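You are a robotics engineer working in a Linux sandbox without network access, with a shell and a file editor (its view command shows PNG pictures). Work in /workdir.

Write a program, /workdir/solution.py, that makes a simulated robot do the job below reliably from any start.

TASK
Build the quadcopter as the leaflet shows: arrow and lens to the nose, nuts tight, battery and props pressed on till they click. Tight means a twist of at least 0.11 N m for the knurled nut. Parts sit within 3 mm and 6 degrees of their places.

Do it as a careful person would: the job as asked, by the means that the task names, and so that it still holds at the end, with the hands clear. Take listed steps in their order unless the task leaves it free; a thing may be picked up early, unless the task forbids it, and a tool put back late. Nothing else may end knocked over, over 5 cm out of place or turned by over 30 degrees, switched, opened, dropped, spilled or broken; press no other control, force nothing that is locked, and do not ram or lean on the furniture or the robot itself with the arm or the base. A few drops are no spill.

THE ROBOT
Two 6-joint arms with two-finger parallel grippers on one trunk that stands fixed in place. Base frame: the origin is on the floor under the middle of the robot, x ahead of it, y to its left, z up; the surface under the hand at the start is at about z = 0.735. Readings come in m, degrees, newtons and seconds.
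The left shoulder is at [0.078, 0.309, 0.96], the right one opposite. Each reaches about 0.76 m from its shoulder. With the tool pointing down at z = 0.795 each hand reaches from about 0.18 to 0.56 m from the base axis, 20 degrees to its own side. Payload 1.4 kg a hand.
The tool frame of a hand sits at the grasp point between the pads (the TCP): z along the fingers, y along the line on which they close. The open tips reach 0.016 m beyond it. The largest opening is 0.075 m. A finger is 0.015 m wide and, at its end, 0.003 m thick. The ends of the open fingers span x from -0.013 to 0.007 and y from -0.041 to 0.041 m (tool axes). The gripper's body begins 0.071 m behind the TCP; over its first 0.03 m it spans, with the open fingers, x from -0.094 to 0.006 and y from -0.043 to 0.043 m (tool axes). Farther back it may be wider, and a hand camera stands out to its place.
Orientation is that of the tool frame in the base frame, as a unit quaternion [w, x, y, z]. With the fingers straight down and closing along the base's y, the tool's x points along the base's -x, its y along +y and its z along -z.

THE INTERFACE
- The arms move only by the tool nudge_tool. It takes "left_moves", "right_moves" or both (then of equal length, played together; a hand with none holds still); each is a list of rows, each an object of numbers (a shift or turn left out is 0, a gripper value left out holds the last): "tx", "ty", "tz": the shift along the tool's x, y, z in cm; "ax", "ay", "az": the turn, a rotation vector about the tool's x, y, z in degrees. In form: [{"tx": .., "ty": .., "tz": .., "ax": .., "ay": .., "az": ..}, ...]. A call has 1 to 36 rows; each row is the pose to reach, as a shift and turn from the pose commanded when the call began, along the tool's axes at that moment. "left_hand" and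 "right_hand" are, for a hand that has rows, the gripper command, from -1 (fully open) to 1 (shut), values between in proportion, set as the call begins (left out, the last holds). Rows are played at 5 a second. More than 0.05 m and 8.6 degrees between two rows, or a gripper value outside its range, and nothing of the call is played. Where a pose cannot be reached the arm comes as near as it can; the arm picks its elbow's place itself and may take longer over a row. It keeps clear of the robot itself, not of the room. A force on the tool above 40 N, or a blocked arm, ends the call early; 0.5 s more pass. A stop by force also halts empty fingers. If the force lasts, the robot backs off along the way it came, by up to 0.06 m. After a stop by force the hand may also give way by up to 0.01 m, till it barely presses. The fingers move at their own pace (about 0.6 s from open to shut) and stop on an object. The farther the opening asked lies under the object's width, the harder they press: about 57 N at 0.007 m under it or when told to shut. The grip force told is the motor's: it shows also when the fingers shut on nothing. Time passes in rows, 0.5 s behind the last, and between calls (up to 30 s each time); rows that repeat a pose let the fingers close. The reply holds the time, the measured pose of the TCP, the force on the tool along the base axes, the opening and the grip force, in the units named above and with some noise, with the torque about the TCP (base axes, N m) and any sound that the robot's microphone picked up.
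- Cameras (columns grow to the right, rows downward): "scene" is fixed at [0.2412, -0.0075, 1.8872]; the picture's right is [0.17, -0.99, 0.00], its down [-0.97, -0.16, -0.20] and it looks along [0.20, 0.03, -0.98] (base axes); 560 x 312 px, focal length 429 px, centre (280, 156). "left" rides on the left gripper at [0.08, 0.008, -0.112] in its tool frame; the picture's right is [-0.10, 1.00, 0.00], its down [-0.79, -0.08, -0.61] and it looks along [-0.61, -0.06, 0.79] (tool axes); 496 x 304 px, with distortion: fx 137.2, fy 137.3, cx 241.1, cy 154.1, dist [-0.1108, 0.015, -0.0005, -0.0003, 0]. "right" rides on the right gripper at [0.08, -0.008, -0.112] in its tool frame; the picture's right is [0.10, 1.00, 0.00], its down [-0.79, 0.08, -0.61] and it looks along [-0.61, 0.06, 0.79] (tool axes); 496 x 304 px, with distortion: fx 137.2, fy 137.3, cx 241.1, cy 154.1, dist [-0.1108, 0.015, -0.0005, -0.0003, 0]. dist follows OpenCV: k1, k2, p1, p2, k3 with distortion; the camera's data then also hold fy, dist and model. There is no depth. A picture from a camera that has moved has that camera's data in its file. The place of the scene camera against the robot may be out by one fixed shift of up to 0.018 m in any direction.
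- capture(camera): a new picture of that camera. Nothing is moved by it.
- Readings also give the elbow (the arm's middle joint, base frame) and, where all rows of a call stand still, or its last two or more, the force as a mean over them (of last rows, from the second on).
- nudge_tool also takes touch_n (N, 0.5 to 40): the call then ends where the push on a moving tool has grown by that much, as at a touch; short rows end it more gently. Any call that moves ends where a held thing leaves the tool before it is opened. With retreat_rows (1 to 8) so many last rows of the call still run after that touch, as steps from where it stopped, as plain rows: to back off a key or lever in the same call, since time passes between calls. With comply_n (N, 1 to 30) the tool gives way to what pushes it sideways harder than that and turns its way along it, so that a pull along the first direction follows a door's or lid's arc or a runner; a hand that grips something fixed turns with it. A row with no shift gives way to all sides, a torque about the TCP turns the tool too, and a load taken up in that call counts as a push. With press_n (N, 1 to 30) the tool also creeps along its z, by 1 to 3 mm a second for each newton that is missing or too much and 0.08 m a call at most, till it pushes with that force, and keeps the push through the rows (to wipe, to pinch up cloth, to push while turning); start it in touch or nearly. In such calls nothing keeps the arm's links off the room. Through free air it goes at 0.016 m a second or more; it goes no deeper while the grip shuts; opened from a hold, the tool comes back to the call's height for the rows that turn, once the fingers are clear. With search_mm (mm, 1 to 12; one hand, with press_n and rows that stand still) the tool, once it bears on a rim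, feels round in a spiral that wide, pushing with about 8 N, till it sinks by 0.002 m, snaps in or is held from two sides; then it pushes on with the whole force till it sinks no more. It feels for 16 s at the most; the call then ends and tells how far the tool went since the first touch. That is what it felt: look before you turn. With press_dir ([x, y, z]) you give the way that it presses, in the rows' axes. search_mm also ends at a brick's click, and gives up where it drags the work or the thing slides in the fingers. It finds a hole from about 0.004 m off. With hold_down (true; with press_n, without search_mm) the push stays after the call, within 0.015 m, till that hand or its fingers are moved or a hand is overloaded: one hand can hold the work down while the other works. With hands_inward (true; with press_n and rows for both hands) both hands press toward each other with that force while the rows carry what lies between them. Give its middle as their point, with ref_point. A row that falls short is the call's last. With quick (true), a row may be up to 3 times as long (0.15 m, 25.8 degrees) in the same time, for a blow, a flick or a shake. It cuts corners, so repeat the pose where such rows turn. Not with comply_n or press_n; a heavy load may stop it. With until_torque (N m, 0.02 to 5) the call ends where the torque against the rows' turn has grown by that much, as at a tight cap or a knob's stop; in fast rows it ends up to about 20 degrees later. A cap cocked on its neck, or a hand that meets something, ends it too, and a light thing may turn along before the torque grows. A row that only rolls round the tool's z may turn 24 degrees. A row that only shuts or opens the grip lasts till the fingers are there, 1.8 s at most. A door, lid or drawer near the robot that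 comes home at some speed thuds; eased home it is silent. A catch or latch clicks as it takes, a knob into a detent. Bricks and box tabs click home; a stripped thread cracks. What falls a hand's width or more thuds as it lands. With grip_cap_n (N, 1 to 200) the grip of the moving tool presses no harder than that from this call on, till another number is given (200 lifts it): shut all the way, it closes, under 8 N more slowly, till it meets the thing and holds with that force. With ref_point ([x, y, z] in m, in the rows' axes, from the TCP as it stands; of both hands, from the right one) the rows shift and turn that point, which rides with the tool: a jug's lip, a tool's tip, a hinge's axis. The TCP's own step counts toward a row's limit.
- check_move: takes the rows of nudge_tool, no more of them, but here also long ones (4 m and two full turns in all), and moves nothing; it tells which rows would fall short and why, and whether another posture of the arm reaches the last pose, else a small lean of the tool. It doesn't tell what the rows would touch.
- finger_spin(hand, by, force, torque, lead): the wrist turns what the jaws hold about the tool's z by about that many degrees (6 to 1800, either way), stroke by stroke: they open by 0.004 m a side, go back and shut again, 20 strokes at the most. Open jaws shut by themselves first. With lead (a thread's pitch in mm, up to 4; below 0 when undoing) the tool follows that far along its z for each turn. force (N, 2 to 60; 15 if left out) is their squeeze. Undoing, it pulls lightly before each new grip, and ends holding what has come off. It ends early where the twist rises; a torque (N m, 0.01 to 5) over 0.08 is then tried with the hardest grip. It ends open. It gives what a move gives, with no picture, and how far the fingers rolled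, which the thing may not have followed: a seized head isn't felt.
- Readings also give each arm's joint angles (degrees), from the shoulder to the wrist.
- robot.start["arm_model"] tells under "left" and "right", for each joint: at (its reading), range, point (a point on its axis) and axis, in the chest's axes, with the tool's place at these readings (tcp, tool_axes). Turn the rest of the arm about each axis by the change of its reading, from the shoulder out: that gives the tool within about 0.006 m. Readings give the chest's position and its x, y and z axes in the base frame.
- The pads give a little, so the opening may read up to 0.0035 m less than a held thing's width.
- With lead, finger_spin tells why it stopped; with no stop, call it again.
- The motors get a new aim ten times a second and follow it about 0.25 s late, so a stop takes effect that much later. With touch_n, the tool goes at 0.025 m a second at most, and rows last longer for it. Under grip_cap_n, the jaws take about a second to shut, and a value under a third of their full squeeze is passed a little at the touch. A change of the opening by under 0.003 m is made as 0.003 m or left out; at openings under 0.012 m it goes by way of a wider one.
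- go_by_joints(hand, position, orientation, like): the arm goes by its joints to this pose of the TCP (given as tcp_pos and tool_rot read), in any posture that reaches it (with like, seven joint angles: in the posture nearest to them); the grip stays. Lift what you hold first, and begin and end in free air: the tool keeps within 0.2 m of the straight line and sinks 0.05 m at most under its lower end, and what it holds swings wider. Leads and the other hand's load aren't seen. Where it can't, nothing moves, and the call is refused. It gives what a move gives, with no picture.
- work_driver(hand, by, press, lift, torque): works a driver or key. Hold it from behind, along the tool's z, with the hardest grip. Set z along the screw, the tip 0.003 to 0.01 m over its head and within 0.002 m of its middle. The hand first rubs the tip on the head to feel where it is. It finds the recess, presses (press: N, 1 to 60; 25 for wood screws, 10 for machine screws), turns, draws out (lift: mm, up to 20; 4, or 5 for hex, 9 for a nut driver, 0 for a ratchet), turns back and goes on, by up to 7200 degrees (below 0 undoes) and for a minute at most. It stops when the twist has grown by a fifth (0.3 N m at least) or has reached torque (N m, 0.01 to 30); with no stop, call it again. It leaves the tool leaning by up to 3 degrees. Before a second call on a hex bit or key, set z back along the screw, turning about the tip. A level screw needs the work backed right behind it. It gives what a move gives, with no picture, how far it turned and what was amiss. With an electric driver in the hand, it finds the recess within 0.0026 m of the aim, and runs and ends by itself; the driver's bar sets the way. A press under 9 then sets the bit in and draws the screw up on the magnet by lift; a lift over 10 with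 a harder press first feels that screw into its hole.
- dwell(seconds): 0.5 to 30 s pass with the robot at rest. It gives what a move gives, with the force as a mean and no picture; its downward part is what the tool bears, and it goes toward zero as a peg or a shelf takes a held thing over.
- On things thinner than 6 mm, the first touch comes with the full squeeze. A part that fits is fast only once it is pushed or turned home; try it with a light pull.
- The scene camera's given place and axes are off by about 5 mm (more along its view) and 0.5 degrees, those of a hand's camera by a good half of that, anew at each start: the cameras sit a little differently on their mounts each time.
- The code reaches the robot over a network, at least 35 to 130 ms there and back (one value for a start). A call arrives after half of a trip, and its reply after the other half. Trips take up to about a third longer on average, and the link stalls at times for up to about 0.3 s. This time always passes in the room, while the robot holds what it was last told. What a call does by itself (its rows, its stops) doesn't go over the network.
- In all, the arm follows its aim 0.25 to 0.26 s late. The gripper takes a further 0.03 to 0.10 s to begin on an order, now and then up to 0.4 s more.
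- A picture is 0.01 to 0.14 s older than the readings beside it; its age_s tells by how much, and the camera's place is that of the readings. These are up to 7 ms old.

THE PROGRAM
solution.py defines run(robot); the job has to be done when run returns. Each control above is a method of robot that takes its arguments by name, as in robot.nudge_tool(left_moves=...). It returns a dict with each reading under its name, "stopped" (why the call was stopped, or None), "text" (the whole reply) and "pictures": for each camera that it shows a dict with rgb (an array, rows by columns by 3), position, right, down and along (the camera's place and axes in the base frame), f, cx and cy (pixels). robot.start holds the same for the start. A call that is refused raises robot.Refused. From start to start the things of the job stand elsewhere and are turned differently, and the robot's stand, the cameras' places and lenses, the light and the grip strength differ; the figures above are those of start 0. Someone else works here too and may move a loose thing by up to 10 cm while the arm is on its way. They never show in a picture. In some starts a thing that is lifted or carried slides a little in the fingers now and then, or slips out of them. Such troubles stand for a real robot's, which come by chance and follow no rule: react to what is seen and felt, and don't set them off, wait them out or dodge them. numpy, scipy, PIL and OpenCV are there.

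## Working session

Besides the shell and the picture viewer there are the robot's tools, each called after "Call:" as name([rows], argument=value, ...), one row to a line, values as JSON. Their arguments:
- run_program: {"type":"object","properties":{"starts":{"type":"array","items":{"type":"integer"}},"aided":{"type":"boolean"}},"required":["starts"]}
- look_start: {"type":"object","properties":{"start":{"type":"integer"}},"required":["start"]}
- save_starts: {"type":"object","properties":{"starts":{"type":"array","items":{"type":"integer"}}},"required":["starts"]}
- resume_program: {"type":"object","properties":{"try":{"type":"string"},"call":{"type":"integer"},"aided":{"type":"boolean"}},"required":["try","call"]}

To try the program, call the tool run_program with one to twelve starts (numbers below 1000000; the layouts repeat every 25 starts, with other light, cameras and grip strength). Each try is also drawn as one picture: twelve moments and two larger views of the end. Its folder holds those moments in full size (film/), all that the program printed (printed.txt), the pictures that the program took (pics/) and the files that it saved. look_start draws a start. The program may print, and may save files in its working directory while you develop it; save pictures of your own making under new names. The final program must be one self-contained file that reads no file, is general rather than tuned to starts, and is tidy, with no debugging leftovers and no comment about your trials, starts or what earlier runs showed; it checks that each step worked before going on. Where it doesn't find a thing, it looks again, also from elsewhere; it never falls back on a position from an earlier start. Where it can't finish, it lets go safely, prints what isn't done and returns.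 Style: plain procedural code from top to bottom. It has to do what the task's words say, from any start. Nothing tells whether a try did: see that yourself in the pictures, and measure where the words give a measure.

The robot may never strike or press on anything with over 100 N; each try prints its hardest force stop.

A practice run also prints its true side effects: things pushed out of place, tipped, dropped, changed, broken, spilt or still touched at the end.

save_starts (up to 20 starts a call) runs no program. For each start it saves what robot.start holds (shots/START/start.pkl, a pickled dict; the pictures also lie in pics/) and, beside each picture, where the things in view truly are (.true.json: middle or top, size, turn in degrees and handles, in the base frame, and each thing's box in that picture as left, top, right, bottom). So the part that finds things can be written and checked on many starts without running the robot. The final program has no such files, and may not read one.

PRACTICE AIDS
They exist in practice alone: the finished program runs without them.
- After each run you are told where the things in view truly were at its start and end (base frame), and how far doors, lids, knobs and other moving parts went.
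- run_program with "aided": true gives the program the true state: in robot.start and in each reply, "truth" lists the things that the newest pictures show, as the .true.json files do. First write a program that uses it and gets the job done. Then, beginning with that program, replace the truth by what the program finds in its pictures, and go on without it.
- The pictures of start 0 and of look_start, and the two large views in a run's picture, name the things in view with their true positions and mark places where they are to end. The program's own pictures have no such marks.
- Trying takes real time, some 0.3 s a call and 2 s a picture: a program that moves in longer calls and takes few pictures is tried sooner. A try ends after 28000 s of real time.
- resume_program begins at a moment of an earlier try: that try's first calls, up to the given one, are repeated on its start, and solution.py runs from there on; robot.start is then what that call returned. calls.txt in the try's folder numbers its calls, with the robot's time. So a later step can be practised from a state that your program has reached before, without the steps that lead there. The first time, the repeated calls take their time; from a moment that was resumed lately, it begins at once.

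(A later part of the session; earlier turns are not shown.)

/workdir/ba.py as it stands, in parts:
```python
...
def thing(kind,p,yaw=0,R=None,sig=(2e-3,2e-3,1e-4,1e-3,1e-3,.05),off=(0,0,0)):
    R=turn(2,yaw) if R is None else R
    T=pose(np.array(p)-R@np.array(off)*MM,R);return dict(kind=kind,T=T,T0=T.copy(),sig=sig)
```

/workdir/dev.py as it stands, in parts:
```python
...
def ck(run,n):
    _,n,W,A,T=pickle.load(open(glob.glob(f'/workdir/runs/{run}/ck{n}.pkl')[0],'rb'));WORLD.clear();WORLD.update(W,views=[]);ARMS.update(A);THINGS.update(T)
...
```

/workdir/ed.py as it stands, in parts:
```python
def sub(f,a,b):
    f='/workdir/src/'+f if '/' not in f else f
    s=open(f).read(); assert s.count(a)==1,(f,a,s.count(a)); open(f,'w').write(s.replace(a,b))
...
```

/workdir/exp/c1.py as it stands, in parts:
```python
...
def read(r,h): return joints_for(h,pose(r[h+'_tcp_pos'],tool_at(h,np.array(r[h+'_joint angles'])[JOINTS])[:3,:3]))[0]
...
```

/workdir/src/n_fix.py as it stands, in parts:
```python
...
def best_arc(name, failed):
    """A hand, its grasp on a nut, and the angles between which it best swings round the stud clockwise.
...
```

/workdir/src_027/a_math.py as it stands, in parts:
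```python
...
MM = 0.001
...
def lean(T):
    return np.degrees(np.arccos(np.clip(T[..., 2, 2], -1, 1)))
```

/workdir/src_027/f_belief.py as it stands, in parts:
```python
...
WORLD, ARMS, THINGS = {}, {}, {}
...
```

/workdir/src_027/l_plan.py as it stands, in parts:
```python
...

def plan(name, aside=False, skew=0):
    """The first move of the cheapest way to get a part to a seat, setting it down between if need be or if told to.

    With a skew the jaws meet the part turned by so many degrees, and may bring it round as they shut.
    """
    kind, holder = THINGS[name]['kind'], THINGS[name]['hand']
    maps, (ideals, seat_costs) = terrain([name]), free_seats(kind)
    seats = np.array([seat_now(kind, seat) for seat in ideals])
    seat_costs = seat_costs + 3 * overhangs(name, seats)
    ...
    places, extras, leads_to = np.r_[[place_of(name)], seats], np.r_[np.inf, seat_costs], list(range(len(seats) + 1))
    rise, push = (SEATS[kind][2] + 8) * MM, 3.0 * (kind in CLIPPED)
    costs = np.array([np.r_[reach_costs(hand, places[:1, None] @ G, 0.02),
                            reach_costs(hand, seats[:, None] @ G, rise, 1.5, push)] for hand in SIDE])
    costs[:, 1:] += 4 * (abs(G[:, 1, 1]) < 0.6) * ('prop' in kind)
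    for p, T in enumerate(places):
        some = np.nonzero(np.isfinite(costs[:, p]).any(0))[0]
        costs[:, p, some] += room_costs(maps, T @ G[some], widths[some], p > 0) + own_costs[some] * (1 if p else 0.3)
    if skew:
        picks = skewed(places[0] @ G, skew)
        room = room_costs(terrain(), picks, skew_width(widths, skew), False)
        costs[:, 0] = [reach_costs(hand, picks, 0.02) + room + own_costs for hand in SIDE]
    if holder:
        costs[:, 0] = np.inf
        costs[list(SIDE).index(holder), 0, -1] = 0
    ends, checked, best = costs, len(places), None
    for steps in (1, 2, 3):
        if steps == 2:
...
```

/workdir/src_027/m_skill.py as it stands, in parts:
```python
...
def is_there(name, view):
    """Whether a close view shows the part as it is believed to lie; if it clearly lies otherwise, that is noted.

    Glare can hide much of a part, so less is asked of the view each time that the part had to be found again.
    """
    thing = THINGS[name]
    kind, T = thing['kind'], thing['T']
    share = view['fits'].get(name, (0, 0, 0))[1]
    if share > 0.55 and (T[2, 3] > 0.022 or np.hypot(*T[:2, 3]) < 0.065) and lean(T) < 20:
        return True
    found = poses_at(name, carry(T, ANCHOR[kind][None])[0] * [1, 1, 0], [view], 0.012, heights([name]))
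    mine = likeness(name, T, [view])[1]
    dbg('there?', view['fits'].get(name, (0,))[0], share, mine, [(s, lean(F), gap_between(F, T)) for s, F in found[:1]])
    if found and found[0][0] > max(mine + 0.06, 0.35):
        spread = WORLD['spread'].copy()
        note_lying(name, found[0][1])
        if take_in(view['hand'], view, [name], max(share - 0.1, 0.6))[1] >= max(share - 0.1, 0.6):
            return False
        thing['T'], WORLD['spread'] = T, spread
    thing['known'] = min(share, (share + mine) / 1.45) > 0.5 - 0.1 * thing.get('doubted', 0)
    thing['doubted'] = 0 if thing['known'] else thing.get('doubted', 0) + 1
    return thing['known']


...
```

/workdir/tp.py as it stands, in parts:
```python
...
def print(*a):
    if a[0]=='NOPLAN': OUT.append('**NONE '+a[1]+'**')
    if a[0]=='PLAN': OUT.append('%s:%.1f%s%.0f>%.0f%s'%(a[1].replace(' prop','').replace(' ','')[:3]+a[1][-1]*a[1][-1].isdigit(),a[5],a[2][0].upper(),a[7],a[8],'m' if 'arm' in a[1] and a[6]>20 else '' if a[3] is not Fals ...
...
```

```bash
cd /workdir && cat > p1.py <<'EOF'
exec(open('/workdir/ed.py').read())
sub('l_plan.py','''    if skew:
        picks = skewed''','''    if 'prop' in kind and may_slip_off(places[0]):
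        costs[:, 0] += 3 * (abs((places[0] @ G)[:, 0, 1]) < 0.35)
    if skew:
        picks = skewed''')
sub('l_plan.py','''def plan(name, aside=False, skew=0):''','''def may_slip_off(T):
    """Whether a prop lies on its side with its hub toward the board's near edge, so that a finger should fence it in."""
    return T[0, 3] < -0.153 and T[0, 2] > 0.35 and lean(T) > 40


def plan(name, aside=False, skew=0):''')
EOF
python3 p1.py && ./mk.sh exp/full.py && grep -n "PLAN\|thud\|SOUND\|sound" runs/027_start150/out.txt | tail -12; ls runs/027_start150/ck*; cat > t1.py <<'EOF'
exec(open('dev.py').read())
ck('027_start150',778)
for n,t in THINGS.items():
    if 'prop' in n and not t['placed']:
        T=t['T'];print(n,T[:3,3]/MM,lean(T),T[:3,2],may_slip_off(T))
        if may_slip_off(T):
            t0=time.time();m=plan(n);print({k:v for k,v in m.items() if k not in('grasp','to','seat')},(T@m['grasp'])[:3,:3],time.time()-t0)
EOF
python3 t1.py
```

```text
160:[368] PLAN nut 3 right (29 -29) 1 1.5 16.5 30 30
220:[444] PLAN nut 2 left (29 29) 1 1.7 16.5 35 35
280:[520] PLAN nut 4 right (-29 -29) 1 1.3 16.5 20 20
321:[586] PLAN nut 1 right (-29 29) 1 1.6 16.5 30 30
380:[668] PLAN battery right (0.00 0.00) 1 2.3 32 25 25
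392:[695] PLAN green prop 1 left False 2 5.7 14.4 50 40
398:[713] PLAN green prop 1 left (95 95) 1 3.4 14.4 35 35
443:[778] PLAN orange prop 1 right False 2 5.4 14.4 27 48
448:[788] TEXT heard: thud, thud
450:[864] PLAN orange prop 2 right False 2 5.9 14.4 8.1 55
455:[880] PLAN orange prop 2 right (95 -95) 1 3.1 14.4 30 30
471:[909] PLAN green prop 2 right (-95 -95) 1 1.2 14.4 5.1 5.1
runs/027_start150/ck100.pkl
runs/027_start150/ck1011.pkl
runs/027_start150/ck141.pkl
runs/027_start150/ck169.pkl
runs/027_start150/ck224.pkl
runs/027_start150/ck256.pkl
runs/027_start150/ck281.pkl
runs/027_start150/ck307.pkl
runs/027_start150/ck340.pkl
runs/027_start150/ck368.pkl
runs/027_start150/ck43.pkl
runs/027_start150/ck444.pkl
runs/027_start150/ck520.pkl
runs/027_start150/ck586.pkl
runs/027_start150/ck668.pkl
runs/027_start150/ck695.pkl
runs/027_start150/ck778.pkl
runs/027_start150/ck909.pkl
runs/027_start150/ck936.pkl
green prop 2 [-150.03  -60.74   -0.25] 0.22646879827918573 [-0.  0.  1.] False
orange prop 1 [-209.57 -323.48    7.59] 89.93962436751892 [ 0.95 -0.32  0.  ] True
{'cost': np.float64(6.976845026016235), 'hand': 'right', 'width': np.float64(0.02), 'steps': 3, 'skew': 0} [[-0.32 -0.95 -0.  ]
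 [-0.95  0.32 -0.02]
 [ 0.02 -0.   -1.  ]] 17.209991216659546
orange prop 2 [ -73.96 -448.66    7.79] 89.12646587463996 [ 0.96 -0.29  0.02] False
```

```bash
cd /workdir && cat > p1.py <<'EOF'
exec(open('/workdir/ed.py').read())
sub('m_skill.py','''    thing['known'] = min(share, (share + mine) / 1.45) > 0.5 - 0.1 * thing.get('doubted', 0)''','''    thing['known'] = max(min(share, (share + mine) / 1.45), mine - 0.4) > 0.5 - 0.1 * thing.get('doubted', 0)''')
EOF
python3 p1.py && ./mk.sh exp/full.py && cat exp/full.py && cat final.py && python3 final.py && wc final_solution.py && python3 -m pyflakes final_solution.py; grep -h "there?" runs/02[67]_start*/out.txt | awk '{print $4,$5}' | sort -k1,1n | head -80 | tr '\n' ';'
```

```text
def report(name,arc,turned):
    r=WORLD['reading'];hand=arc['hand']
    print('stroke',THINGS[name]['turned'],turned,arc_miss(name,arc)/MM,felt_force(hand),ARMS[hand]['opening']/MM,r[hand+'_grip_force'],(ARMS[hand]['command']-ARMS[hand]['q'])[5])
# builds the finished program: src without the development lines
import glob,re,sys,ast
src=''.join(open(f).read() for f in sorted(glob.glob('/workdir/src/*.py')))
drop=set()
for n in ast.walk(ast.parse(src)):
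    if isinstance(n,ast.Expr) and isinstance(n.value,ast.Call) and getattr(n.value.func,'id','') in('dbg','report','mark'): drop|=set(range(n.lineno-1,n.end_lineno))
out=[];dedent=False
for i,line in enumerate(src.splitlines(True)):
    if i in drop: continue
    if line.strip()=='if not resumed(robot):': dedent=True;continue
    if dedent:
        if line.startswith('        '): line=line[4:]
        else: dedent=False
    out.append(line)
s=''.join(out).replace("STEPS[sum(thing['placed'] for thing in THINGS.values()) - 1:]","STEPS")
compile(s,'final','exec');open(sys.argv[1] if len(sys.argv)>1 else '/workdir/final_solution.py','w').write(s)
  2502  16208 120722 final_solution.py
0.00 -0.13;0.00 -0.16;0.00 -0.21;0.01 -0.24;0.02 -0.27;0.03 -0.34;0.04 -0.23;0.04 -0.32;0.08 -0.01;0.08 -0.02;0.10 0.37;0.12 -0.10;0.12 -0.16;0.17 -0.05;0.17 0.14;0.18 -0.04;0.19 -0.03;0.19 0.50;0.21 0.31;0.21 0.52;0.22 0.11;0.23 0.07;0.23 0.54;0.25 0.99;0.26 0.03;0.26 0.88;0.26 0.92;0.26 0.92;0.26 0.93;0.27 0.56;0.28 0.32;0.28 0.45;0.31 -0.02;0.31 0.13;0.34 0.28;0.34 0.52;0.35 0.23;0.35 0.37;0.35 0.95;0.36 0.11;0.37 0.21;0.38 0.66;0.39 0.54;0.40 0.12;0.40 0.48;0.40 0.63;0.41 0.05;0.41 0.43;0.42 0.53;0.43 0.50;0.43 0.58;0.44 0.08;0.44 0.75;0.48 0.50;0.49 0.07;0.49 0.09;0.49 0.28;0.49 0.77;0.49 0.79;0.49 0.80;0.51 0.61;0.51 0.69;0.51 0.75;0.52 0.20;0.52 0.79;0.52 0.79;0.52 0.92;0.53 0.75;0.54 0.68;0.54 0.70;0.54 0.70;0.54 0.84;0.55 0.78;0.55 0.80;0.56 0.66;0.56 0.78;0.56 0.98;0.57 0.37;0.57 0.48;0.57 0.66;
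python3.13: No module named pyflakes
```

```bash
cd /workdir && rm -rf src_028 && cp -r src src_028
```

```text
(no output)
```

Call:
run_program(starts=[175,195,172,149,126,130,152,158,159,160,164,166])

```text
start 175: the program ran to its end; ended at 3017 s after 1238 calls; force stops 0; side effects: none; picture: runs/028_start175/film.png
truly, at the start (base frame, m): motor arm middle [0.498, 0.465, 0.746], turned 176.0 degrees; motor arm middle [0.372, 0.361, 0.762], turned -71.0 degrees; motor arm middle [0.479, 0.305, 0.762], turned 90.0 degrees; motor arm middle [0.541, 0.305, 0.762], turned 90.0 degrees; arm clamp plate middle [0.385, 0.18, 0.757], turned -90.0 degrees; motor driver board middle [0.403, 0.024, 0.751], turned 164.0 degrees; autopilot board middle [0.584, 0.087, 0.751], turned 45.0 degrees; nose camera middle [0.592, 0.338, 0.758], turned 41.0 degrees; top deck middle [0.592, -0.23, 0.766], turned -90.0 degrees; knurled nut middle [0.346, 0.024, 0.753], turned 100.0 degrees; knurled nut middle [0.503, -0.249, 0.753], turned -12.0 degrees; knurled nut middle [0.436, -0.327, 0.753], turned -18.0 degrees; clip-in battery middle [0.579, -0.423, 0.761], turned -148.0 degrees; orange push-on prop middle [0.325, -0.346, 0.754], turned 71.0 degrees; green push-on prop middle [0.504, -0.139, 0.754], turned -34.0 degrees; orange push-on prop middle [0.461, -0.469, 0.754], turned 78.0 degrees
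truly, at the end (base frame, m): motor arm middle [0.467, -0.074, 0.765], turned -137.0 degrees; motor arm middle [0.471, 0.039, 0.765], turned 133.0 degrees; motor arm middle [0.579, -0.079, 0.765], turned -48.0 degrees; motor arm middle [0.585, 0.033, 0.765], turned 41.0 degrees; arm clamp plate middle [0.526, -0.02, 0.756], turned -93.0 degrees; nose camera middle [0.461, -0.017, 0.762], turned -93.0 degrees; top deck middle [0.512, -0.02, 0.777], turned -92.0 degrees; knurled nut middle [0.555, 0.008, 0.793], turned 174.0 degrees; knurled nut middle [0.495, -0.048, 0.793], turned -21.0 degrees; knurled nut middle [0.497, 0.01, 0.793], turned -26.0 degrees; clip-in battery middle [0.525, -0.02, 0.801], turned -92.0 degrees; orange push-on prop middle [0.615, -0.119, 0.784], turned 13.0 degrees; green push-on prop middle [0.427, -0.111, 0.784], turned -137.0 degrees; orange push-on prop middle [0.434, 0.078, 0.784], turned 133.0 degrees; green push-on prop middle [0.625, 0.069, 0.784], turned -19.0 degrees; racing drone middle [0.458, 0.781, 0.963], turned -2.0 degrees

start 195: the program ran to its end; ended at 937 s after 410 calls; force stops 0; side effects: none; picture: runs/028_start195/film.png
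truly, at the start (base frame, m): motor arm middle [0.455, 0.305, 0.762], turned 90.0 degrees; motor arm middle [0.517, 0.305, 0.762], turned 90.0 degrees; motor arm middle [0.579, 0.305, 0.762], turned 90.0 degrees; motor arm middle [0.641, 0.305, 0.762], turned 90.0 degrees; arm clamp plate middle [0.485, 0.18, 0.757], turned -90.0 degrees; motor driver board middle [0.434, 0.019, 0.751], turned 95.0 degrees; autopilot board middle [0.642, 0.122, 0.751], turned 99.0 degrees; nose camera middle [0.692, 0.283, 0.758], turned 119.0 degrees; top deck middle [0.644, -0.441, 0.766], turned -118.0 degrees; clip-in battery middle [0.654, -0.112, 0.761], turned -27.0 degrees; orange push-on prop middle [0.45, -0.375, 0.757], turned -90.0 degrees; green push-on prop middle [0.511, -0.168, 0.754], turned 16.0 degrees; orange push-on prop middle [0.539, -0.226, 0.754], turned -179.0 degrees; green push-on prop middle [0.496, -0.375, 0.757], turned -90.0 degrees; grey project board middle [0.605, -0.02, 0.745], turned -90.0 degrees; quadcopter bottom plate middle [0.629, -0.02, 0.772], turned -90.0 degrees
truly, at the end (base frame, m): motor arm middle [0.569, 0.035, 0.765], turned 135.0 degrees; motor arm middle [0.682, 0.036, 0.765], turned 45.0 degrees; motor arm middle [0.681, -0.077, 0.765], turned -46.0 degrees; motor arm middle [0.569, -0.077, 0.765], turned -135.0 degrees; arm clamp plate middle [0.626, -0.021, 0.756], turned -90.0 degrees; motor driver board middle [0.434, 0.019, 0.751], turned 95.0 degrees; autopilot board middle [0.642, 0.122, 0.751], turned 99.0 degrees; nose camera middle [0.692, 0.283, 0.758], turned 118.0 degrees; top deck middle [0.643, -0.441, 0.766], turned -118.0 degrees; knurled nut middle [0.427, -0.068, 0.753], turned -153.0 degrees; clip-in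 battery middle [0.614, -0.26, 0.761], turned -92.0 degrees; orange push-on prop middle [0.45, -0.375, 0.757], turned -90.0 degrees; green push-on prop middle [0.511, -0.168, 0.754], turned 16.0 degrees; orange push-on prop middle [0.533, -0.225, 0.754], turned 172.0 degrees; green push-on prop middle [0.496, -0.375, 0.757], turned -90.0 degrees; drone prop middle [0.213, 0.718, 0.953], turned 8.0 degrees

start 172: the program ran to its end; ended at 2716 s after 987 calls; force stops 0; side effects: none; picture: runs/028_start172/film.png
truly, at the start (base frame, m): motor arm middle [0.301, 0.562, 0.759], turned -115.0 degrees; motor arm middle [0.367, 0.405, 0.762], turned 90.0 degrees; motor arm middle [0.429, 0.405, 0.762], turned 90.0 degrees; motor arm middle [0.468, 0.533, 0.762], turned -28.0 degrees; arm clamp plate middle [0.335, 0.28, 0.757], turned -90.0 degrees; motor driver board middle [0.31, 0.125, 0.751], turned 101.0 degrees; autopilot board middle [0.535, 0.313, 0.754], turned 105.0 degrees; nose camera middle [0.551, 0.447, 0.758], turned -21.0 degrees; top deck middle [0.542, -0.13, 0.766], turned -90.0 degrees; knurled nut middle [0.399, -0.361, 0.753], turned 174.0 degrees; knurled nut middle [0.272, -0.116, 0.753], turned -145.0 degrees; knurled nut middle [0.251, 0.126, 0.741], turned 110.0 degrees; clip-in battery middle [0.54, -0.226, 0.761], turned -180.0 degrees; orange push-on prop middle [0.291, -0.355, 0.754], turned -111.0 degrees; green push-on prop middle [0.357, -0.193, 0.754], turned 92.0 degrees; orange push-on prop middle [0.401, -0.201, 0.754], turned 84.0 degrees
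truly, at the end (base frame, m): motor arm middle [0.421, 0.139, 0.765], turned 132.0 degrees; motor arm middle [0.528, 0.021, 0.765], turned -47.0 degrees; motor arm middle [0.534, 0.133, 0.765], turned 42.0 degrees; motor arm middle [0.415, 0.026, 0.765], turned -138.0 degrees; arm clamp plate middle [0.474, 0.08, 0.756], turned -2.0 degrees; motor driver board middle [0.474, 0.08, 0.762], turned 177.0 degrees; autopilot board middle [0.474, 0.08, 0.77], turned -93.0 degrees; nose camera middle [0.411, 0.083, 0.762], turned -93.0 degrees; top deck middle [0.461, 0.081, 0.777], turned -93.0 degrees; knurled nut middle [0.444, 0.052, 0.793], turned 141.0 degrees; knurled nut middle [0.447, 0.11, 0.793], turned -122.0 degrees; knurled nut middle [0.502, 0.05, 0.793], turned -169.0 degrees; clip-in battery middle [0.474, 0.08, 0.801], turned 88.0 degrees; orange push-on prop middle [0.384, 0.179, 0.784], turned 132.0 degrees; green push-on prop middle [0.375, -0.01, 0.784], turned 42.0 degrees; orange push-on prop middle [0.565, -0.018, 0.784], turned -152.0 degrees

start 149: the program ran to its end; ended at 3355 s after 1437 calls; force stops 0; side effects: none; picture: runs/028_start149/film.png
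truly, at the start (base frame, m): motor arm middle [0.341, 0.426, 0.762], turned -6.0 degrees; motor arm middle [0.377, 0.346, 0.762], turned -4.0 degrees; motor arm middle [0.46, 0.084, 0.762], turned 161.0 degrees; motor arm middle [0.491, 0.305, 0.762], turned 90.0 degrees; arm clamp plate middle [0.335, 0.18, 0.757], turned -90.0 degrees; motor driver board middle [0.307, -0.032, 0.751], turned 32.0 degrees; autopilot board middle [0.579, 0.359, 0.751], turned 130.0 degrees; nose camera middle [0.543, 0.216, 0.758], turned 133.0 degrees; top deck middle [0.533, -0.282, 0.766], turned 2.0 degrees; knurled nut middle [0.268, 0.03, 0.753], turned -31.0 degrees; knurled nut middle [0.275, -0.223, 0.753], turned -150.0 degrees; knurled nut middle [0.266, -0.127, 0.753], turned -177.0 degrees; clip-in battery middle [0.514, -0.456, 0.761], turned -13.0 degrees; orange push-on prop middle [0.3, -0.375, 0.757], turned -90.0 degrees; green push-on prop middle [0.392, -0.375, 0.757], turned -90.0 degrees; orange push-on prop middle [0.319, -0.468, 0.754], turned -5.0 degrees
truly, at the end (base frame, m): motor arm middle [0.416, 0.033, 0.765], turned 138.0 degrees; motor arm middle [0.421, -0.079, 0.765], turned -132.0 degrees; motor arm middle [0.529, 0.039, 0.765], turned 47.0 degrees; motor arm middle [0.535, -0.074, 0.765], turned -42.0 degrees; arm clamp plate middle [0.476, -0.02, 0.756], turned -177.0 degrees; motor driver board middle [0.475, -0.02, 0.762], turned -87.0 degrees; autopilot board middle [0.476, -0.02, 0.77], turned -87.0 degrees; nose camera middle [0.412, -0.022, 0.762], turned -87.0 degrees; top deck middle [0.463, -0.021, 0.777], turned -87.0 degrees; knurled nut middle [0.448, -0.05, 0.793], turned -114.0 degrees; knurled nut middle [0.445, 0.008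, 0.793], turned -106.0 degrees; knurled nut middle [0.503, 0.01, 0.793], turned -90.0 degrees; clip-in battery middle [0.476, -0.02, 0.801], turned 93.0 degrees; orange push-on prop middle [0.575, -0.11, 0.784], turned -146.0 degrees; green push-on prop middle [0.385, -0.119, 0.784], turned 49.0 degrees; orange push-on prop middle [0.377, 0.07, 0.784], turned 138.0 degrees

start 126: the program ran to its end; ended at 3031 s after 1275 calls; force stops 0; side effects: none; picture: runs/028_start126/film.png
truly, at the start (base frame, m): motor arm middle [0.355, 0.305, 0.762], turned 90.0 degrees; motor arm middle [0.457, 0.421, 0.762], turned -2.0 degrees; motor arm middle [0.479, 0.305, 0.762], turned 90.0 degrees; motor arm middle [0.596, 0.182, 0.762], turned 83.0 degrees; arm clamp plate middle [0.385, 0.18, 0.757], turned -90.0 degrees; motor driver board middle [0.327, -0.037, 0.751], turned -151.0 degrees; autopilot board middle [0.54, 0.071, 0.751], turned -103.0 degrees; nose camera middle [0.614, 0.364, 0.758], turned -1.0 degrees; top deck middle [0.592, -0.23, 0.766], turned -90.0 degrees; knurled nut middle [0.447, 0.043, 0.753], turned -40.0 degrees; knurled nut middle [0.513, -0.226, 0.753], turned -177.0 degrees; knurled nut middle [0.345, -0.155, 0.753], turned 28.0 degrees; knurled nut middle [0.391, -0.216, 0.753], turned 58.0 degrees; clip-in battery middle [0.584, -0.445, 0.761], turned -159.0 degrees; orange push-on prop middle [0.335, -0.382, 0.754], turned -91.0 degrees; green push-on prop middle [0.501, -0.124, 0.754], turned -154.0 degrees
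truly, at the end (base frame, m): motor arm middle [0.471, 0.04, 0.765], turned 133.0 degrees; motor arm middle [0.466, -0.075, 0.765], turned -137.0 degrees; motor arm middle [0.584, 0.034, 0.765], turned 42.0 degrees; motor arm middle [0.579, -0.079, 0.765], turned -48.0 degrees; arm clamp plate middle [0.525, -0.019, 0.756], turned -93.0 degrees; motor driver board middle [0.525, -0.02, 0.762], turned 87.0 degrees; autopilot board middle [0.525, -0.02, 0.77], turned -93.0 degrees; nose camera middle [0.462, -0.017, 0.762], turned -93.0 degrees; top deck middle [0.512, -0.019, 0.777], turned -92.0 degrees; knurled nut middle [0.553, -0.05, 0.793], turned -125.0 degrees; knurled nut middle [0.498, 0.01, 0.793], turned -112.0 degrees; knurled nut middle [0.555, 0.008, 0.793], turned 88.0 degrees; knurled nut middle [0.495, -0.048, 0.793], turned -1.0 degrees; clip-in battery middle [0.525, -0.02, 0.801], turned -92.0 degrees; orange push-on prop middle [0.434, 0.079, 0.784], turned -47.0 degrees; green push-on prop middle [0.624, 0.07, 0.784], turned 162.0 degrees

start 130: the program ran to its end; ended at 2298 s after 1001 calls; force stops 0; side effects: none; picture: runs/028_start130/film.png
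truly, at the start (base frame, m): motor arm middle [0.31, -0.038, 0.762], turned 1.0 degrees; motor arm middle [0.475, 0.351, 0.762], turned 180.0 degrees; motor arm middle [0.32, 0.357, 0.762], turned -88.0 degrees; motor arm middle [0.491, 0.255, 0.762], turned 90.0 degrees; arm clamp plate middle [0.335, 0.13, 0.757], turned -90.0 degrees; motor driver board middle [0.317, -0.097, 0.751], turned -2.0 degrees; autopilot board middle [0.515, 0.13, 0.757], turned -90.0 degrees; nose camera middle [0.531, 0.073, 0.758], turned -32.0 degrees; top deck middle [0.521, -0.247, 0.766], turned -171.0 degrees; knurled nut middle [0.335, -0.21, 0.753], turned -117.0 degrees; knurled nut middle [0.27, -0.125, 0.753], turned -80.0 degrees; knurled nut middle [0.316, -0.165, 0.753], turned -74.0 degrees; knurled nut middle [0.314, -0.487, 0.753], turned -125.0 degrees; clip-in battery middle [0.53, -0.373, 0.761], turned 48.0 degrees; orange push-on prop middle [0.385, -0.408, 0.755], turned -80.0 degrees; green push-on prop middle [0.476, -0.503, 0.754], turned -85.0 degrees
truly, at the end (base frame, m): motor arm middle [0.535, -0.124, 0.765], turned -42.0 degrees; motor arm middle [0.422, -0.129, 0.765], turned -132.0 degrees; motor arm middle [0.416, -0.016, 0.765], turned 138.0 degrees; motor arm middle [0.53, -0.011, 0.765], turned 47.0 degrees; arm clamp plate middle [0.476, -0.07, 0.756], turned -178.0 degrees; motor driver board middle [0.476, -0.07, 0.762], turned -87.0 degrees; autopilot board middle [0.476, -0.07, 0.77], turned -87.0 degrees; nose camera middle [0.412, -0.073, 0.762], turned -88.0 degrees; top deck middle [0.463, -0.07, 0.777], turned -88.0 degrees; knurled nut middle [0.506, -0.098, 0.793], turned -47.0 degrees; knurled nut middle [0.448, -0.1,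 0.793], turned -20.0 degrees; clip-in battery middle [0.476, -0.069, 0.801], turned 93.0 degrees; orange push-on prop middle [0.575, -0.16, 0.784], turned -42.0 degrees; green push-on prop middle [0.386, -0.169, 0.784], turned -132.0 degrees; orange push-on prop middle [0.376, 0.02, 0.784], turned -41.0 degrees; green push-on prop middle [0.567, 0.028, 0.784], turned 47.0 degrees

start 152: the program ran to its end; ended at 2222 s after 895 calls; force stops 0; side effects: none; picture: runs/028_start152/film.png
truly, at the start (base frame, m): motor arm middle [0.307, -0.021, 0.762], turned 159.0 degrees; motor arm middle [0.328, 0.414, 0.758], turned -98.0 degrees; motor arm middle [0.451, 0.058, 0.762], turned 174.0 degrees; motor arm middle [0.546, 0.298, 0.762], turned 2.0 degrees; arm clamp plate middle [0.335, 0.13, 0.757], turned -90.0 degrees; motor driver board middle [0.47, 0.132, 0.756], turned 79.0 degrees; autopilot board middle [0.511, 0.234, 0.751], turned 92.0 degrees; nose camera middle [0.632, -0.071, 0.758], turned -80.0 degrees; top deck middle [0.542, -0.28, 0.766], turned -90.0 degrees; knurled nut middle [0.434, -0.004, 0.753], turned -96.0 degrees; knurled nut middle [0.335, -0.163, 0.753], turned -45.0 degrees; knurled nut middle [0.48, -0.145, 0.753], turned -2.0 degrees; knurled nut middle [0.399, -0.181, 0.753], turned -133.0 degrees; clip-in battery middle [0.503, -0.356, 0.761], turned 108.0 degrees; orange push-on prop middle [0.305, -0.303, 0.755], turned -156.0 degrees; green push-on prop middle [0.392, -0.425, 0.757], turned -90.0 degrees
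truly, at the end (base frame, m): motor arm middle [0.529, -0.129, 0.765], turned -48.0 degrees; motor arm middle [0.42, -0.011, 0.765], turned 133.0 degrees; motor arm middle [0.534, -0.016, 0.765], turned 43.0 degrees; motor arm middle [0.415, -0.124, 0.765], turned -138.0 degrees; arm clamp plate middle [0.475, -0.07, 0.756], turned 177.0 degrees; motor driver board middle [0.475, -0.07, 0.762], turned 87.0 degrees; autopilot board middle [0.475, -0.07, 0.77], turned -92.0 degrees; nose camera middle [0.411, -0.067, 0.762], turned -92.0 degrees; top deck middle [0.462, -0.069, 0.777], turned -92.0 degrees; knurled nut middle [0.445, -0.098, 0.793], turned -106.0 degrees; knurled nut middle [0.503, -0.1, 0.793], turned -147.0 degrees; knurled nut middle [0.505, -0.042, 0.793], turned 43.0 degrees; knurled nut middle [0.448, -0.04, 0.793], turned 180.0 degrees; clip-in battery middle [0.475, -0.07, 0.801], turned 88.0 degrees; orange push-on prop middle [0.565, -0.169, 0.784], turned 162.0 degrees; green push-on prop middle [0.573, 0.021, 0.784], turned 43.0 degrees

start 158: the program ran to its end; ended at 3098 s after 1174 calls; force stops 0; side effects: none; picture: runs/028_start158/film.png
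truly, at the start (base frame, m): motor arm middle [0.487, 0.41, 0.746], turned 4.0 degrees; motor arm middle [0.601, 0.254, 0.762], turned 117.0 degrees; motor arm middle [0.414, 0.287, 0.762], turned -176.0 degrees; motor arm middle [0.712, 0.344, 0.762], turned -90.0 degrees; arm clamp plate middle [0.435, 0.13, 0.757], turned -90.0 degrees; motor driver board middle [0.393, -0.021, 0.751], turned 27.0 degrees; autopilot board middle [0.636, 0.06, 0.751], turned -57.0 degrees; nose camera middle [0.595, 0.362, 0.758], turned 14.0 degrees; top deck middle [0.642, -0.28, 0.766], turned -90.0 degrees; knurled nut middle [0.551, 0.028, 0.753], turned -76.0 degrees; knurled nut middle [0.394, -0.209, 0.753], turned 83.0 degrees; knurled nut middle [0.346, -0.227, 0.743], turned 88.0 degrees; knurled nut middle [0.413, -0.33, 0.753], turned 66.0 degrees; clip-in battery middle [0.637, -0.478, 0.761], turned -144.0 degrees; orange push-on prop middle [0.562, -0.186, 0.754], turned -156.0 degrees; green push-on prop middle [0.52, -0.518, 0.754], turned 1.0 degrees
truly, at the end (base frame, m): motor arm middle [0.517, -0.124, 0.765], turned -137.0 degrees; motor arm middle [0.634, -0.016, 0.765], turned 42.0 degrees; motor arm middle [0.629, -0.128, 0.765], turned -48.0 degrees; motor arm middle [0.521, -0.012, 0.765], turned 133.0 degrees; arm clamp plate middle [0.576, -0.07, 0.756], turned 178.0 degrees; motor driver board middle [0.575, -0.07, 0.762], turned -2.0 degrees; autopilot board middle [0.575, -0.07, 0.77], turned -93.0 degrees; nose camera middle [0.512, -0.068, 0.762], turned -92.0 degrees; top deck middle [0.563, -0.069, 0.777], turned -93.0 degrees; knurled nut middle [0.603, -0.1, 0.793], turned -106.0 degrees; knurled nut middle [0.545, -0.098, 0.793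], turned -1.0 degrees; knurled nut middle [0.606, -0.042, 0.793], turned 176.0 degrees; knurled nut middle [0.548, -0.04, 0.793], turned 10.0 degrees; clip-in battery middle [0.576, -0.07, 0.801], turned -92.0 degrees; orange push-on prop middle [0.665, -0.169, 0.784], turned 13.0 degrees; green push-on prop middle [0.478, -0.161, 0.784], turned 43.0 degrees

start 159: the program ran to its end; ended at 3770 s after 1478 calls; force stops 0; side effects: none; picture: runs/028_start159/film.png
truly, at the start (base frame, m): motor arm middle [0.409, 0.364, 0.762], turned 97.0 degrees; motor arm middle [0.512, 0.391, 0.762], turned 62.0 degrees; motor arm middle [0.555, 0.073, 0.762], turned -27.0 degrees; motor arm middle [0.636, 0.427, 0.762], turned -111.0 degrees; arm clamp plate middle [0.435, 0.18, 0.757], turned -90.0 degrees; motor driver board middle [0.57, -0.117, 0.751], turned -104.0 degrees; autopilot board middle [0.615, 0.18, 0.757], turned -90.0 degrees; nose camera middle [0.64, 0.253, 0.758], turned 21.0 degrees; top deck middle [0.619, -0.247, 0.766], turned 169.0 degrees; knurled nut middle [0.398, -0.061, 0.753], turned 169.0 degrees; knurled nut middle [0.345, -0.044, 0.743], turned -102.0 degrees; knurled nut middle [0.368, 0.015, 0.753], turned -91.0 degrees; knurled nut middle [0.388, -0.135, 0.753], turned -168.0 degrees; clip-in battery middle [0.597, -0.398, 0.761], turned 165.0 degrees; orange push-on prop middle [0.4, -0.375, 0.757], turned -90.0 degrees; green push-on prop middle [0.486, -0.253, 0.754], turned 153.0 degrees
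truly, at the end (base frame, m): motor arm middle [0.615, 0.045, 0.765], turned 48.0 degrees; motor arm middle [0.51, -0.075, 0.765], turned -131.0 degrees; motor arm middle [0.622, -0.068, 0.765], turned -42.0 degrees; motor arm middle [0.503, 0.038, 0.765], turned 138.0 degrees; arm clamp plate middle [0.562, -0.015, 0.756], turned -86.0 degrees; motor driver board middle [0.562, -0.015, 0.762], turned -86.0 degrees; autopilot board middle [0.563, -0.015, 0.77], turned -86.0 degrees; nose camera middle [0.499, -0.02, 0.762], turned -86.0 degrees; top deck middle [0.55, -0.015, 0.777], turned -86.0 degrees; knurled nut middle [0.536, -0.046, 0.793], turned 97.0 degrees; knurled nut middle [0.532, 0.012, 0.793], turned -57.0 degrees; knurled nut middle [0.59, 0.016, 0.793], turned -151.0 degrees; knurled nut middle [0.593, -0.042, 0.793], turned 127.0 degrees; clip-in battery middle [0.563, -0.014, 0.801], turned 94.0 degrees; orange push-on prop middle [0.663, -0.104, 0.784], turned 19.0 degrees; green push-on prop middle [0.652, 0.085, 0.784], turned 169.0 degrees

start 160: the program ran to its end; ended at 2897 s after 1239 calls; force stops 0; side effects: none; picture: runs/028_start160/film.png
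truly, at the start (base frame, m): motor arm middle [0.354, -0.05, 0.762], turned -91.0 degrees; motor arm middle [0.367, 0.205, 0.762], turned 90.0 degrees; motor arm middle [0.44, 0.205, 0.762], turned -99.0 degrees; motor arm middle [0.491, 0.205, 0.762], turned 90.0 degrees; arm clamp plate middle [0.335, 0.08, 0.757], turned -90.0 degrees; motor driver board middle [0.31, 0.261, 0.751], turned 103.0 degrees; autopilot board middle [0.544, 0.038, 0.751], turned -57.0 degrees; nose camera middle [0.536, 0.27, 0.758], turned -129.0 degrees; top deck middle [0.499, -0.245, 0.766], turned 121.0 degrees; knurled nut middle [0.309, -0.061, 0.753], turned 10.0 degrees; knurled nut middle [0.359, -0.229, 0.753], turned -34.0 degrees; knurled nut middle [0.264, -0.229, 0.753], turned 23.0 degrees; clip-in battery middle [0.528, -0.425, 0.761], turned 99.0 degrees; orange push-on prop middle [0.26, -0.544, 0.754], turned -106.0 degrees; green push-on prop middle [0.491, -0.564, 0.754], turned 71.0 degrees; orange push-on prop middle [0.376, -0.51, 0.754], turned 79.0 degrees
truly, at the end (base frame, m): motor arm middle [0.529, -0.179, 0.765], turned -47.0 degrees; motor arm middle [0.534, -0.066, 0.765], turned 44.0 degrees; motor arm middle [0.416, -0.174, 0.765], turned -137.0 degrees; motor arm middle [0.421, -0.061, 0.765], turned 133.0 degrees; arm clamp plate middle [0.475, -0.12, 0.756], turned 177.0 degrees; motor driver board middle [0.475, -0.12, 0.762], turned -3.0 degrees; autopilot board middle [0.475, -0.12, 0.77], turned -93.0 degrees; nose camera middle [0.412, -0.117, 0.762], turned -93.0 degrees; top deck middle [0.462, -0.12, 0.777], turned -93.0 degrees; knurled nut middle [0.506, -0.092, 0.793], turned -57.0 degrees; knurled nut middle [0.448, -0.09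, 0.793], turned 101.0 degrees; clip-in battery middle [0.475, -0.12, 0.801], turned 88.0 degrees; orange push-on prop middle [0.384, -0.022, 0.784], turned -47.0 degrees; green push-on prop middle [0.376, -0.211, 0.784], turned -137.0 degrees; orange push-on prop middle [0.566, -0.219, 0.784], turned 133.0 degrees; green push-on prop middle [0.573, -0.028, 0.784], turned -136.0 degrees

start 164: the program ran to its end; ended at 3112 s after 1187 calls; force stops 0; side effects: none; picture: runs/028_start164/film.png
truly, at the start (base frame, m): motor arm middle [0.365, 0.33, 0.762], turned 82.0 degrees; motor arm middle [0.467, 0.305, 0.762], turned 90.0 degrees; motor arm middle [0.595, 0.279, 0.762], turned -164.0 degrees; motor arm middle [0.648, 0.398, 0.762], turned -161.0 degrees; arm clamp plate middle [0.435, 0.18, 0.757], turned -90.0 degrees; motor driver board middle [0.428, -0.023, 0.751], turned -178.0 degrees; autopilot board middle [0.59, 0.205, 0.753], turned -132.0 degrees; nose camera middle [0.601, 0.091, 0.758], turned 168.0 degrees; top deck middle [0.593, -0.23, 0.766], turned -2.0 degrees; knurled nut middle [0.415, -0.121, 0.753], turned 20.0 degrees; knurled nut middle [0.38, -0.465, 0.753], turned 126.0 degrees; knurled nut middle [0.501, 0.054, 0.753], turned -173.0 degrees; knurled nut middle [0.351, -0.083, 0.741], turned 27.0 degrees; clip-in battery middle [0.648, -0.451, 0.761], turned 94.0 degrees; orange push-on prop middle [0.505, -0.467, 0.754], turned 172.0 degrees; green push-on prop middle [0.532, -0.147, 0.754], turned -92.0 degrees
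truly, at the end (base frame, m): motor arm middle [0.521, 0.039, 0.765], turned 133.0 degrees; motor arm middle [0.629, -0.078, 0.765], turned -47.0 degrees; motor arm middle [0.633, 0.035, 0.765], turned 43.0 degrees; motor arm middle [0.516, -0.074, 0.765], turned -137.0 degrees; arm clamp plate middle [0.575, -0.02, 0.756], turned -93.0 degrees; motor driver board middle [0.575, -0.02, 0.762], turned 177.0 degrees; autopilot board middle [0.575, -0.02, 0.77], turned -93.0 degrees; nose camera middle [0.511, -0.017, 0.762], turned -93.0 degrees; top deck middle [0.562, -0.019, 0.777], turned -93.0 degrees; knurled nut middle [0.545, -0.047, 0.793], turned 57.0 degrees; knurled nut middle [0.547, 0.011, 0.793], turned 116.0 degrees; knurled nut middle [0.603, -0.05, 0.793], turned 160.0 degrees; knurled nut middle [0.605, 0.008, 0.793], turned -8.0 degrees; clip-in battery middle [0.575, -0.019, 0.801], turned 87.0 degrees; orange push-on prop middle [0.484, 0.079, 0.784], turned -47.0 degrees; green push-on prop middle [0.673, 0.071, 0.784], turned -168.0 degrees

start 166: the program ran to its end; ended at 2515 s after 1151 calls; force stops 0; side effects: none; picture: runs/028_start166/film.png
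truly, at the start (base frame, m): motor arm middle [0.305, 0.355, 0.762], turned 90.0 degrees; motor arm middle [0.367, 0.355, 0.762], turned 90.0 degrees; motor arm middle [0.429, 0.355, 0.762], turned 90.0 degrees; motor arm middle [0.491, 0.355, 0.762], turned 90.0 degrees; arm clamp plate middle [0.335, 0.23, 0.757], turned -90.0 degrees; motor driver board middle [0.27, 0.48, 0.748], turned 171.0 degrees; autopilot board middle [0.515, 0.23, 0.757], turned -90.0 degrees; nose camera middle [0.62, 0.413, 0.758], turned -35.0 degrees; top deck middle [0.519, -0.19, 0.766], turned 23.0 degrees; knurled nut middle [0.365, -0.129, 0.753], turned 48.0 degrees; knurled nut middle [0.408, -0.201, 0.753], turned -126.0 degrees; knurled nut middle [0.352, 0.166, 0.753], turned 28.0 degrees; knurled nut middle [0.441, 0.112, 0.753], turned -37.0 degrees; clip-in battery middle [0.535, -0.34, 0.761], turned 15.0 degrees; orange push-on prop middle [0.299, -0.286, 0.754], turned 30.0 degrees; green push-on prop middle [0.392, -0.325, 0.757], turned -90.0 degrees
truly, at the end (base frame, m): motor arm middle [0.415, -0.025, 0.765], turned -137.0 degrees; motor arm middle [0.533, 0.084, 0.765], turned 42.0 degrees; motor arm middle [0.528, -0.029, 0.765], turned -47.0 degrees; motor arm middle [0.42, 0.089, 0.765], turned 133.0 degrees; arm clamp plate middle [0.474, 0.03, 0.756], turned -3.0 degrees; motor driver board middle [0.474, 0.03, 0.762], turned 87.0 degrees; autopilot board middle [0.474, 0.03, 0.77], turned -93.0 degrees; nose camera middle [0.411, 0.033, 0.762], turned -92.0 degrees; top deck middle [0.461, 0.031, 0.777], turned -93.0 degrees; knurled nut middle [0.447, 0.06, 0.793], turned 74.0 degrees; knurled nut middle [0.444, 0.002, 0.793], turned -179.0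 degrees; knurled nut middle [0.502, -0.001, 0.793], turned -59.0 degrees; knurled nut middle [0.505, 0.057, 0.793], turned -84.0 degrees; clip-in battery middle [0.474, 0.03, 0.801], turned 87.0 degrees; orange push-on prop middle [0.565, -0.069, 0.784], turned 13.0 degrees; green push-on prop middle [0.376, -0.062, 0.784], turned 44.0 degrees
```

```bash
cd /workdir; for d in runs/028_*; do echo $d $(tail -n 2 $d/out.txt | tr '\n' ' ' | cut -c1-200); done; tail -n 70 runs/028_start195/out.txt | cut -c1-200
```

```text
runs/028_start126 [1275] The quadcopter is built. [1275] real 6687 s cpu 360 s
runs/028_start130 [1001] The quadcopter is built. [1001] real 5063 s cpu 334 s
runs/028_start149 [1437] The quadcopter is built. [1437] real 6824 s cpu 428 s
runs/028_start152 [895] The quadcopter is built. [895] real 4719 s cpu 360 s
runs/028_start158 [1174] The quadcopter is built. [1174] real 6910 s cpu 561 s
runs/028_start159 [1478] The quadcopter is built. [1478] real 8318 s cpu 551 s
runs/028_start160 [1239] The quadcopter is built. [1239] real 5986 s cpu 484 s
runs/028_start164 [1187] The quadcopter is built. [1187] real 7308 s cpu 280 s
runs/028_start166 [1151] The quadcopter is built. [1151] real 5778 s cpu 332 s
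runs/028_start172 [987] The quadcopter is built. [987] real 5110 s cpu 776 s
runs/028_start175 [1238] The quadcopter is built. [1238] real 6474 s cpu 337 s
runs/028_start195 [410] Not done: clamp, driver, camera, autopilot, deck, nut 1, nut 2, nut 3, nut 4, battery, green prop 1, green prop 2, orange prop 1, orange prop 2. [410] real 1242 s cpu 101 s
[177] arm 4 is not between the fingers
[181] PLAN arm 4 left (-29 29) 1 2.6 16.0 35 35
[183] there? 150 0.70 0.42 ((0.51 1.1 (186 169)))
[186] down (0.10 -0.52 0.98 -0.25 0.05 -0.02) (-0.91 -0.09 0.29) (-9.2 47 91 52 55 -102)
[190] lifted (135 0.62 0.44) 14.9 (0.84 0.42)
[192] over (126 0.67 0.80) (538 0.85 4.6) (-2.1 -0.08 24 0.49 0.12 -0.57) (25 54 61 34 77 -17.3)
[194]  seen (132 0.60 0.32) (566 0.85 3.3) (0.00 0.00)
[196]   tuned 2 (0.11 0.39 0.15) (2.0 -0.61 8.4 -0.11 -0.57 0.23)
[197]   dipped (2.3 -0.85 2.0 0.10 -0.11 0.23) (-0.19 1.0 0.40)
[198]   dipped (3.5 -2.0 1.4 -0.07 -0.47 0.23) (-2.4 1.5 1.5)
[200]  seen (128 0.54 0.45) (587 0.82 4.6) (-0.00 0.00)
[204]   tuned 4 (0.38 0.29 0.02) (0.61 -0.62 4.4 0.53 0.36 -0.07)
[205]   dipped (-2.2 1.4 -6.1 0.94 1.3 0.04) (0.21 -0.20 -0.70)
[206]    down (-1.3 -1.0 28 0.06 0.15 -0.27) (-1.1 -0.08 -0.32)
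[207]    down (-1.1 -0.72 15.6 0.04 -0.06 -0.21) (-1.6 0.92 -1.0)
[208]    down (-0.79 -0.31 3.8 0.08 0.02 -0.11) (-1.3 0.52 -0.92)
[209]    down (-0.84 -0.66 0.22 0.08 0.02 -0.21) (-0.00 0.70 0.90)
[212] seated? 133 0.68 (-0.37 0.30 -0.21 -0.09 0.68 -0.21)
[213] MARK arm 1 t=514 real=811
[213] PLAN arm 1 left False 2 5.9 28 45 45
[215] there? 145 0.92 0.78 ((0.78 0.32 (0.24 0.35)))
[218] down (-0.44 0.20 -2.4 0.06 0.21 0.16) (0.69 -0.71 0.01) (1.9 70 47 39 128 53)
[219] down (2.3 0.30 2.4 0.15 -0.30 -0.05) (2.4 -1.1 -0.46) (2.0 71 48 39 128 53)
[220] down (-0.44 0.51 -2.1 0.07 0.21 0.16) (-2.3 -0.37 -0.03) (2.0 71 47 39 128 53)
[225] lifted (186 0.96 1.3) 27 (0.66 0.21)
[231] there? 98 0.80 0.74 ((0.74 0.52 (0.16 0.45)))
[231] PLAN arm 1 right (-29 -29) 1 2.1 16.0 35 35
[235] there? 127 0.74 0.71 ((0.71 0.53 (0.52 0.44)))
[238] down (-0.55 -1.3 -0.80 -0.30 0.20 0.03) (-0.71 -0.99 -0.01) (42 64 58 36 63 -44)
[242] lifted (105 0.57 1.6) 14.9 (0.83 0.84)
[244] over (109 0.68 0.57) (556 0.86 3.9) (-1.9 -6.9 17.9 -0.66 1.00 -0.66) (19.0 48 74 30 74 -21)
[246]  seen (112 0.67 0.37) (569 0.83 2.0) (0.00 0.00)
[252]   tuned 6 (0.06 0.19 0.06) (1.9 0.92 8.3 0.23 -0.55 -0.04)
[253]   dipped (-1.8 -0.37 -5.4 -0.15 0.81 -0.09) (-1.9 0.03 0.97)
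[254]    down (-1.3 -0.25 29 -0.01 0.14 -0.03) (-0.80 -0.89 -0.91)
[255]    down (-0.49 0.19 16.8 0.02 0.07 -0.03) (-1.2 -1.1 -0.52)
[256]    down (-0.52 -0.06 6.0 0.08 -0.10 -0.02) (0.70 -0.31 -0.49)
[257]    down (0.25 0.41 0.75 0.11 -0.19 -0.02) (0.19 -0.50 0.50)
[260] seated? 118 0.66 (0.12 0.70 0.67 -0.07 -0.68 -0.09)
[261] MARK clamp t=626 real=933
[261] PLAN clamp right (0.00 0.00) 1 2.6 13.4 45 45
[263] there? 136 0.75 0.28 ((0.27 1.3 (7.2 1.0)))
[266] down (0.95 -2.4 -2.6 -0.37 0.10 -0.24) (-0.61 -0.49 -0.01) (48 59 73 4.5 90 3.1)
[267] down (0.63 -1.1 -0.41 -0.26 0.37 -0.28) (-1.2 -0.38 -0.62) (48 59 74 3.8 90 2.8)
[270] TEXT stopped in row 6 (right hand): the held thing left the tool; the commanded pose is now the measured one
[270] cut short: stopped in row 6 (right hand): the held thing left the tool; the commanded pose is now the measured one
[271] clamp is not between the fingers
[277] PLAN clamp left (0.00 0.00) 1 3.3 13.4 45 45
[279] there? 131 0.78 0.21 ((0.22 1.5 (7.9 3.2)))
[282] down (-1.1 -0.73 -1.3 -0.03 0.49 0.02) (-0.39 0.41 -0.11) (6.6 30 129 -14.3 65 -31)
[286] lifted (108 0.74 0.80) 12.2 (0.91 0.46)
[288] over (97 0.61 0.48) (848 0.79 4.6) (-2.3 0.41 26 0.51 0.13 -0.37) (25 57 61 21 76 -13.6)
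[290]  seen (108 0.58 3.5) (872 0.75 6.4) (0.00 0.00)
[295]   tuned 5 (0.24 0.13 0.09) (1.9 -1.2 8.7 -0.26 -0.53 0.06)
[296]   dipped (-0.43 0.15 -6.9 0.43 0.43 0.14) (-0.09 0.20 -0.30)
[297]    down (-0.27 -0.31 23 0.08 0.05 0.00) (-0.10 -0.40 -0.60)
[298]    down (0.08 -0.00 11.6 0.19 0.11 0.08) (-1.2 0.72 -0.32)
[299]    down (0.34 -0.88 2.4 -0.08 -0.09 -0.06) (-0.31 0.21 0.89)
[300]    down (0.68 -0.93 2.1 -0.01 -0.12 0.01) (0.17 -0.80 1.2)
[301]    down (1.3 -0.57 2.3 -0.42 -0.40 -1.7) (-0.59 1.1 0.29)
[302]    down (0.78 -1.8 2.3 -0.45 -0.38 0.54) (-0.94 1.5 4.0)
[303]    down (1.6 -1.1 1.9 -0.09 -0.20 -1.1) (-0.84 0.11 2.5)
[304]    down (1.4 -1.8 1.9 -0.36 -0.26 0.32) (-3.1 2.6 4.5)
[307] seated? 86 0.76 (1.1 -1.1 2.7 -1.1 -0.61 -0.13)
[311] seated? 79 0.72 (0.28 -0.30 2.8 -0.75 -0.41 -0.01)
[311] PLAN clamp right (0.00 0.00) 1 5.6 13.4 45 45
[315] there? 99 0.52 -0.00 ((-0.01 14.8 (13.6 32)))
[408] MARK end t=930 real=1238
[410] Not done: clamp, driver, camera, autopilot, deck, nut 1, nut 2, nut 3, nut 4, battery, green prop 1, green prop 2, orange prop 1, orange prop 2.
[410] real 1242 s cpu 101 s
```

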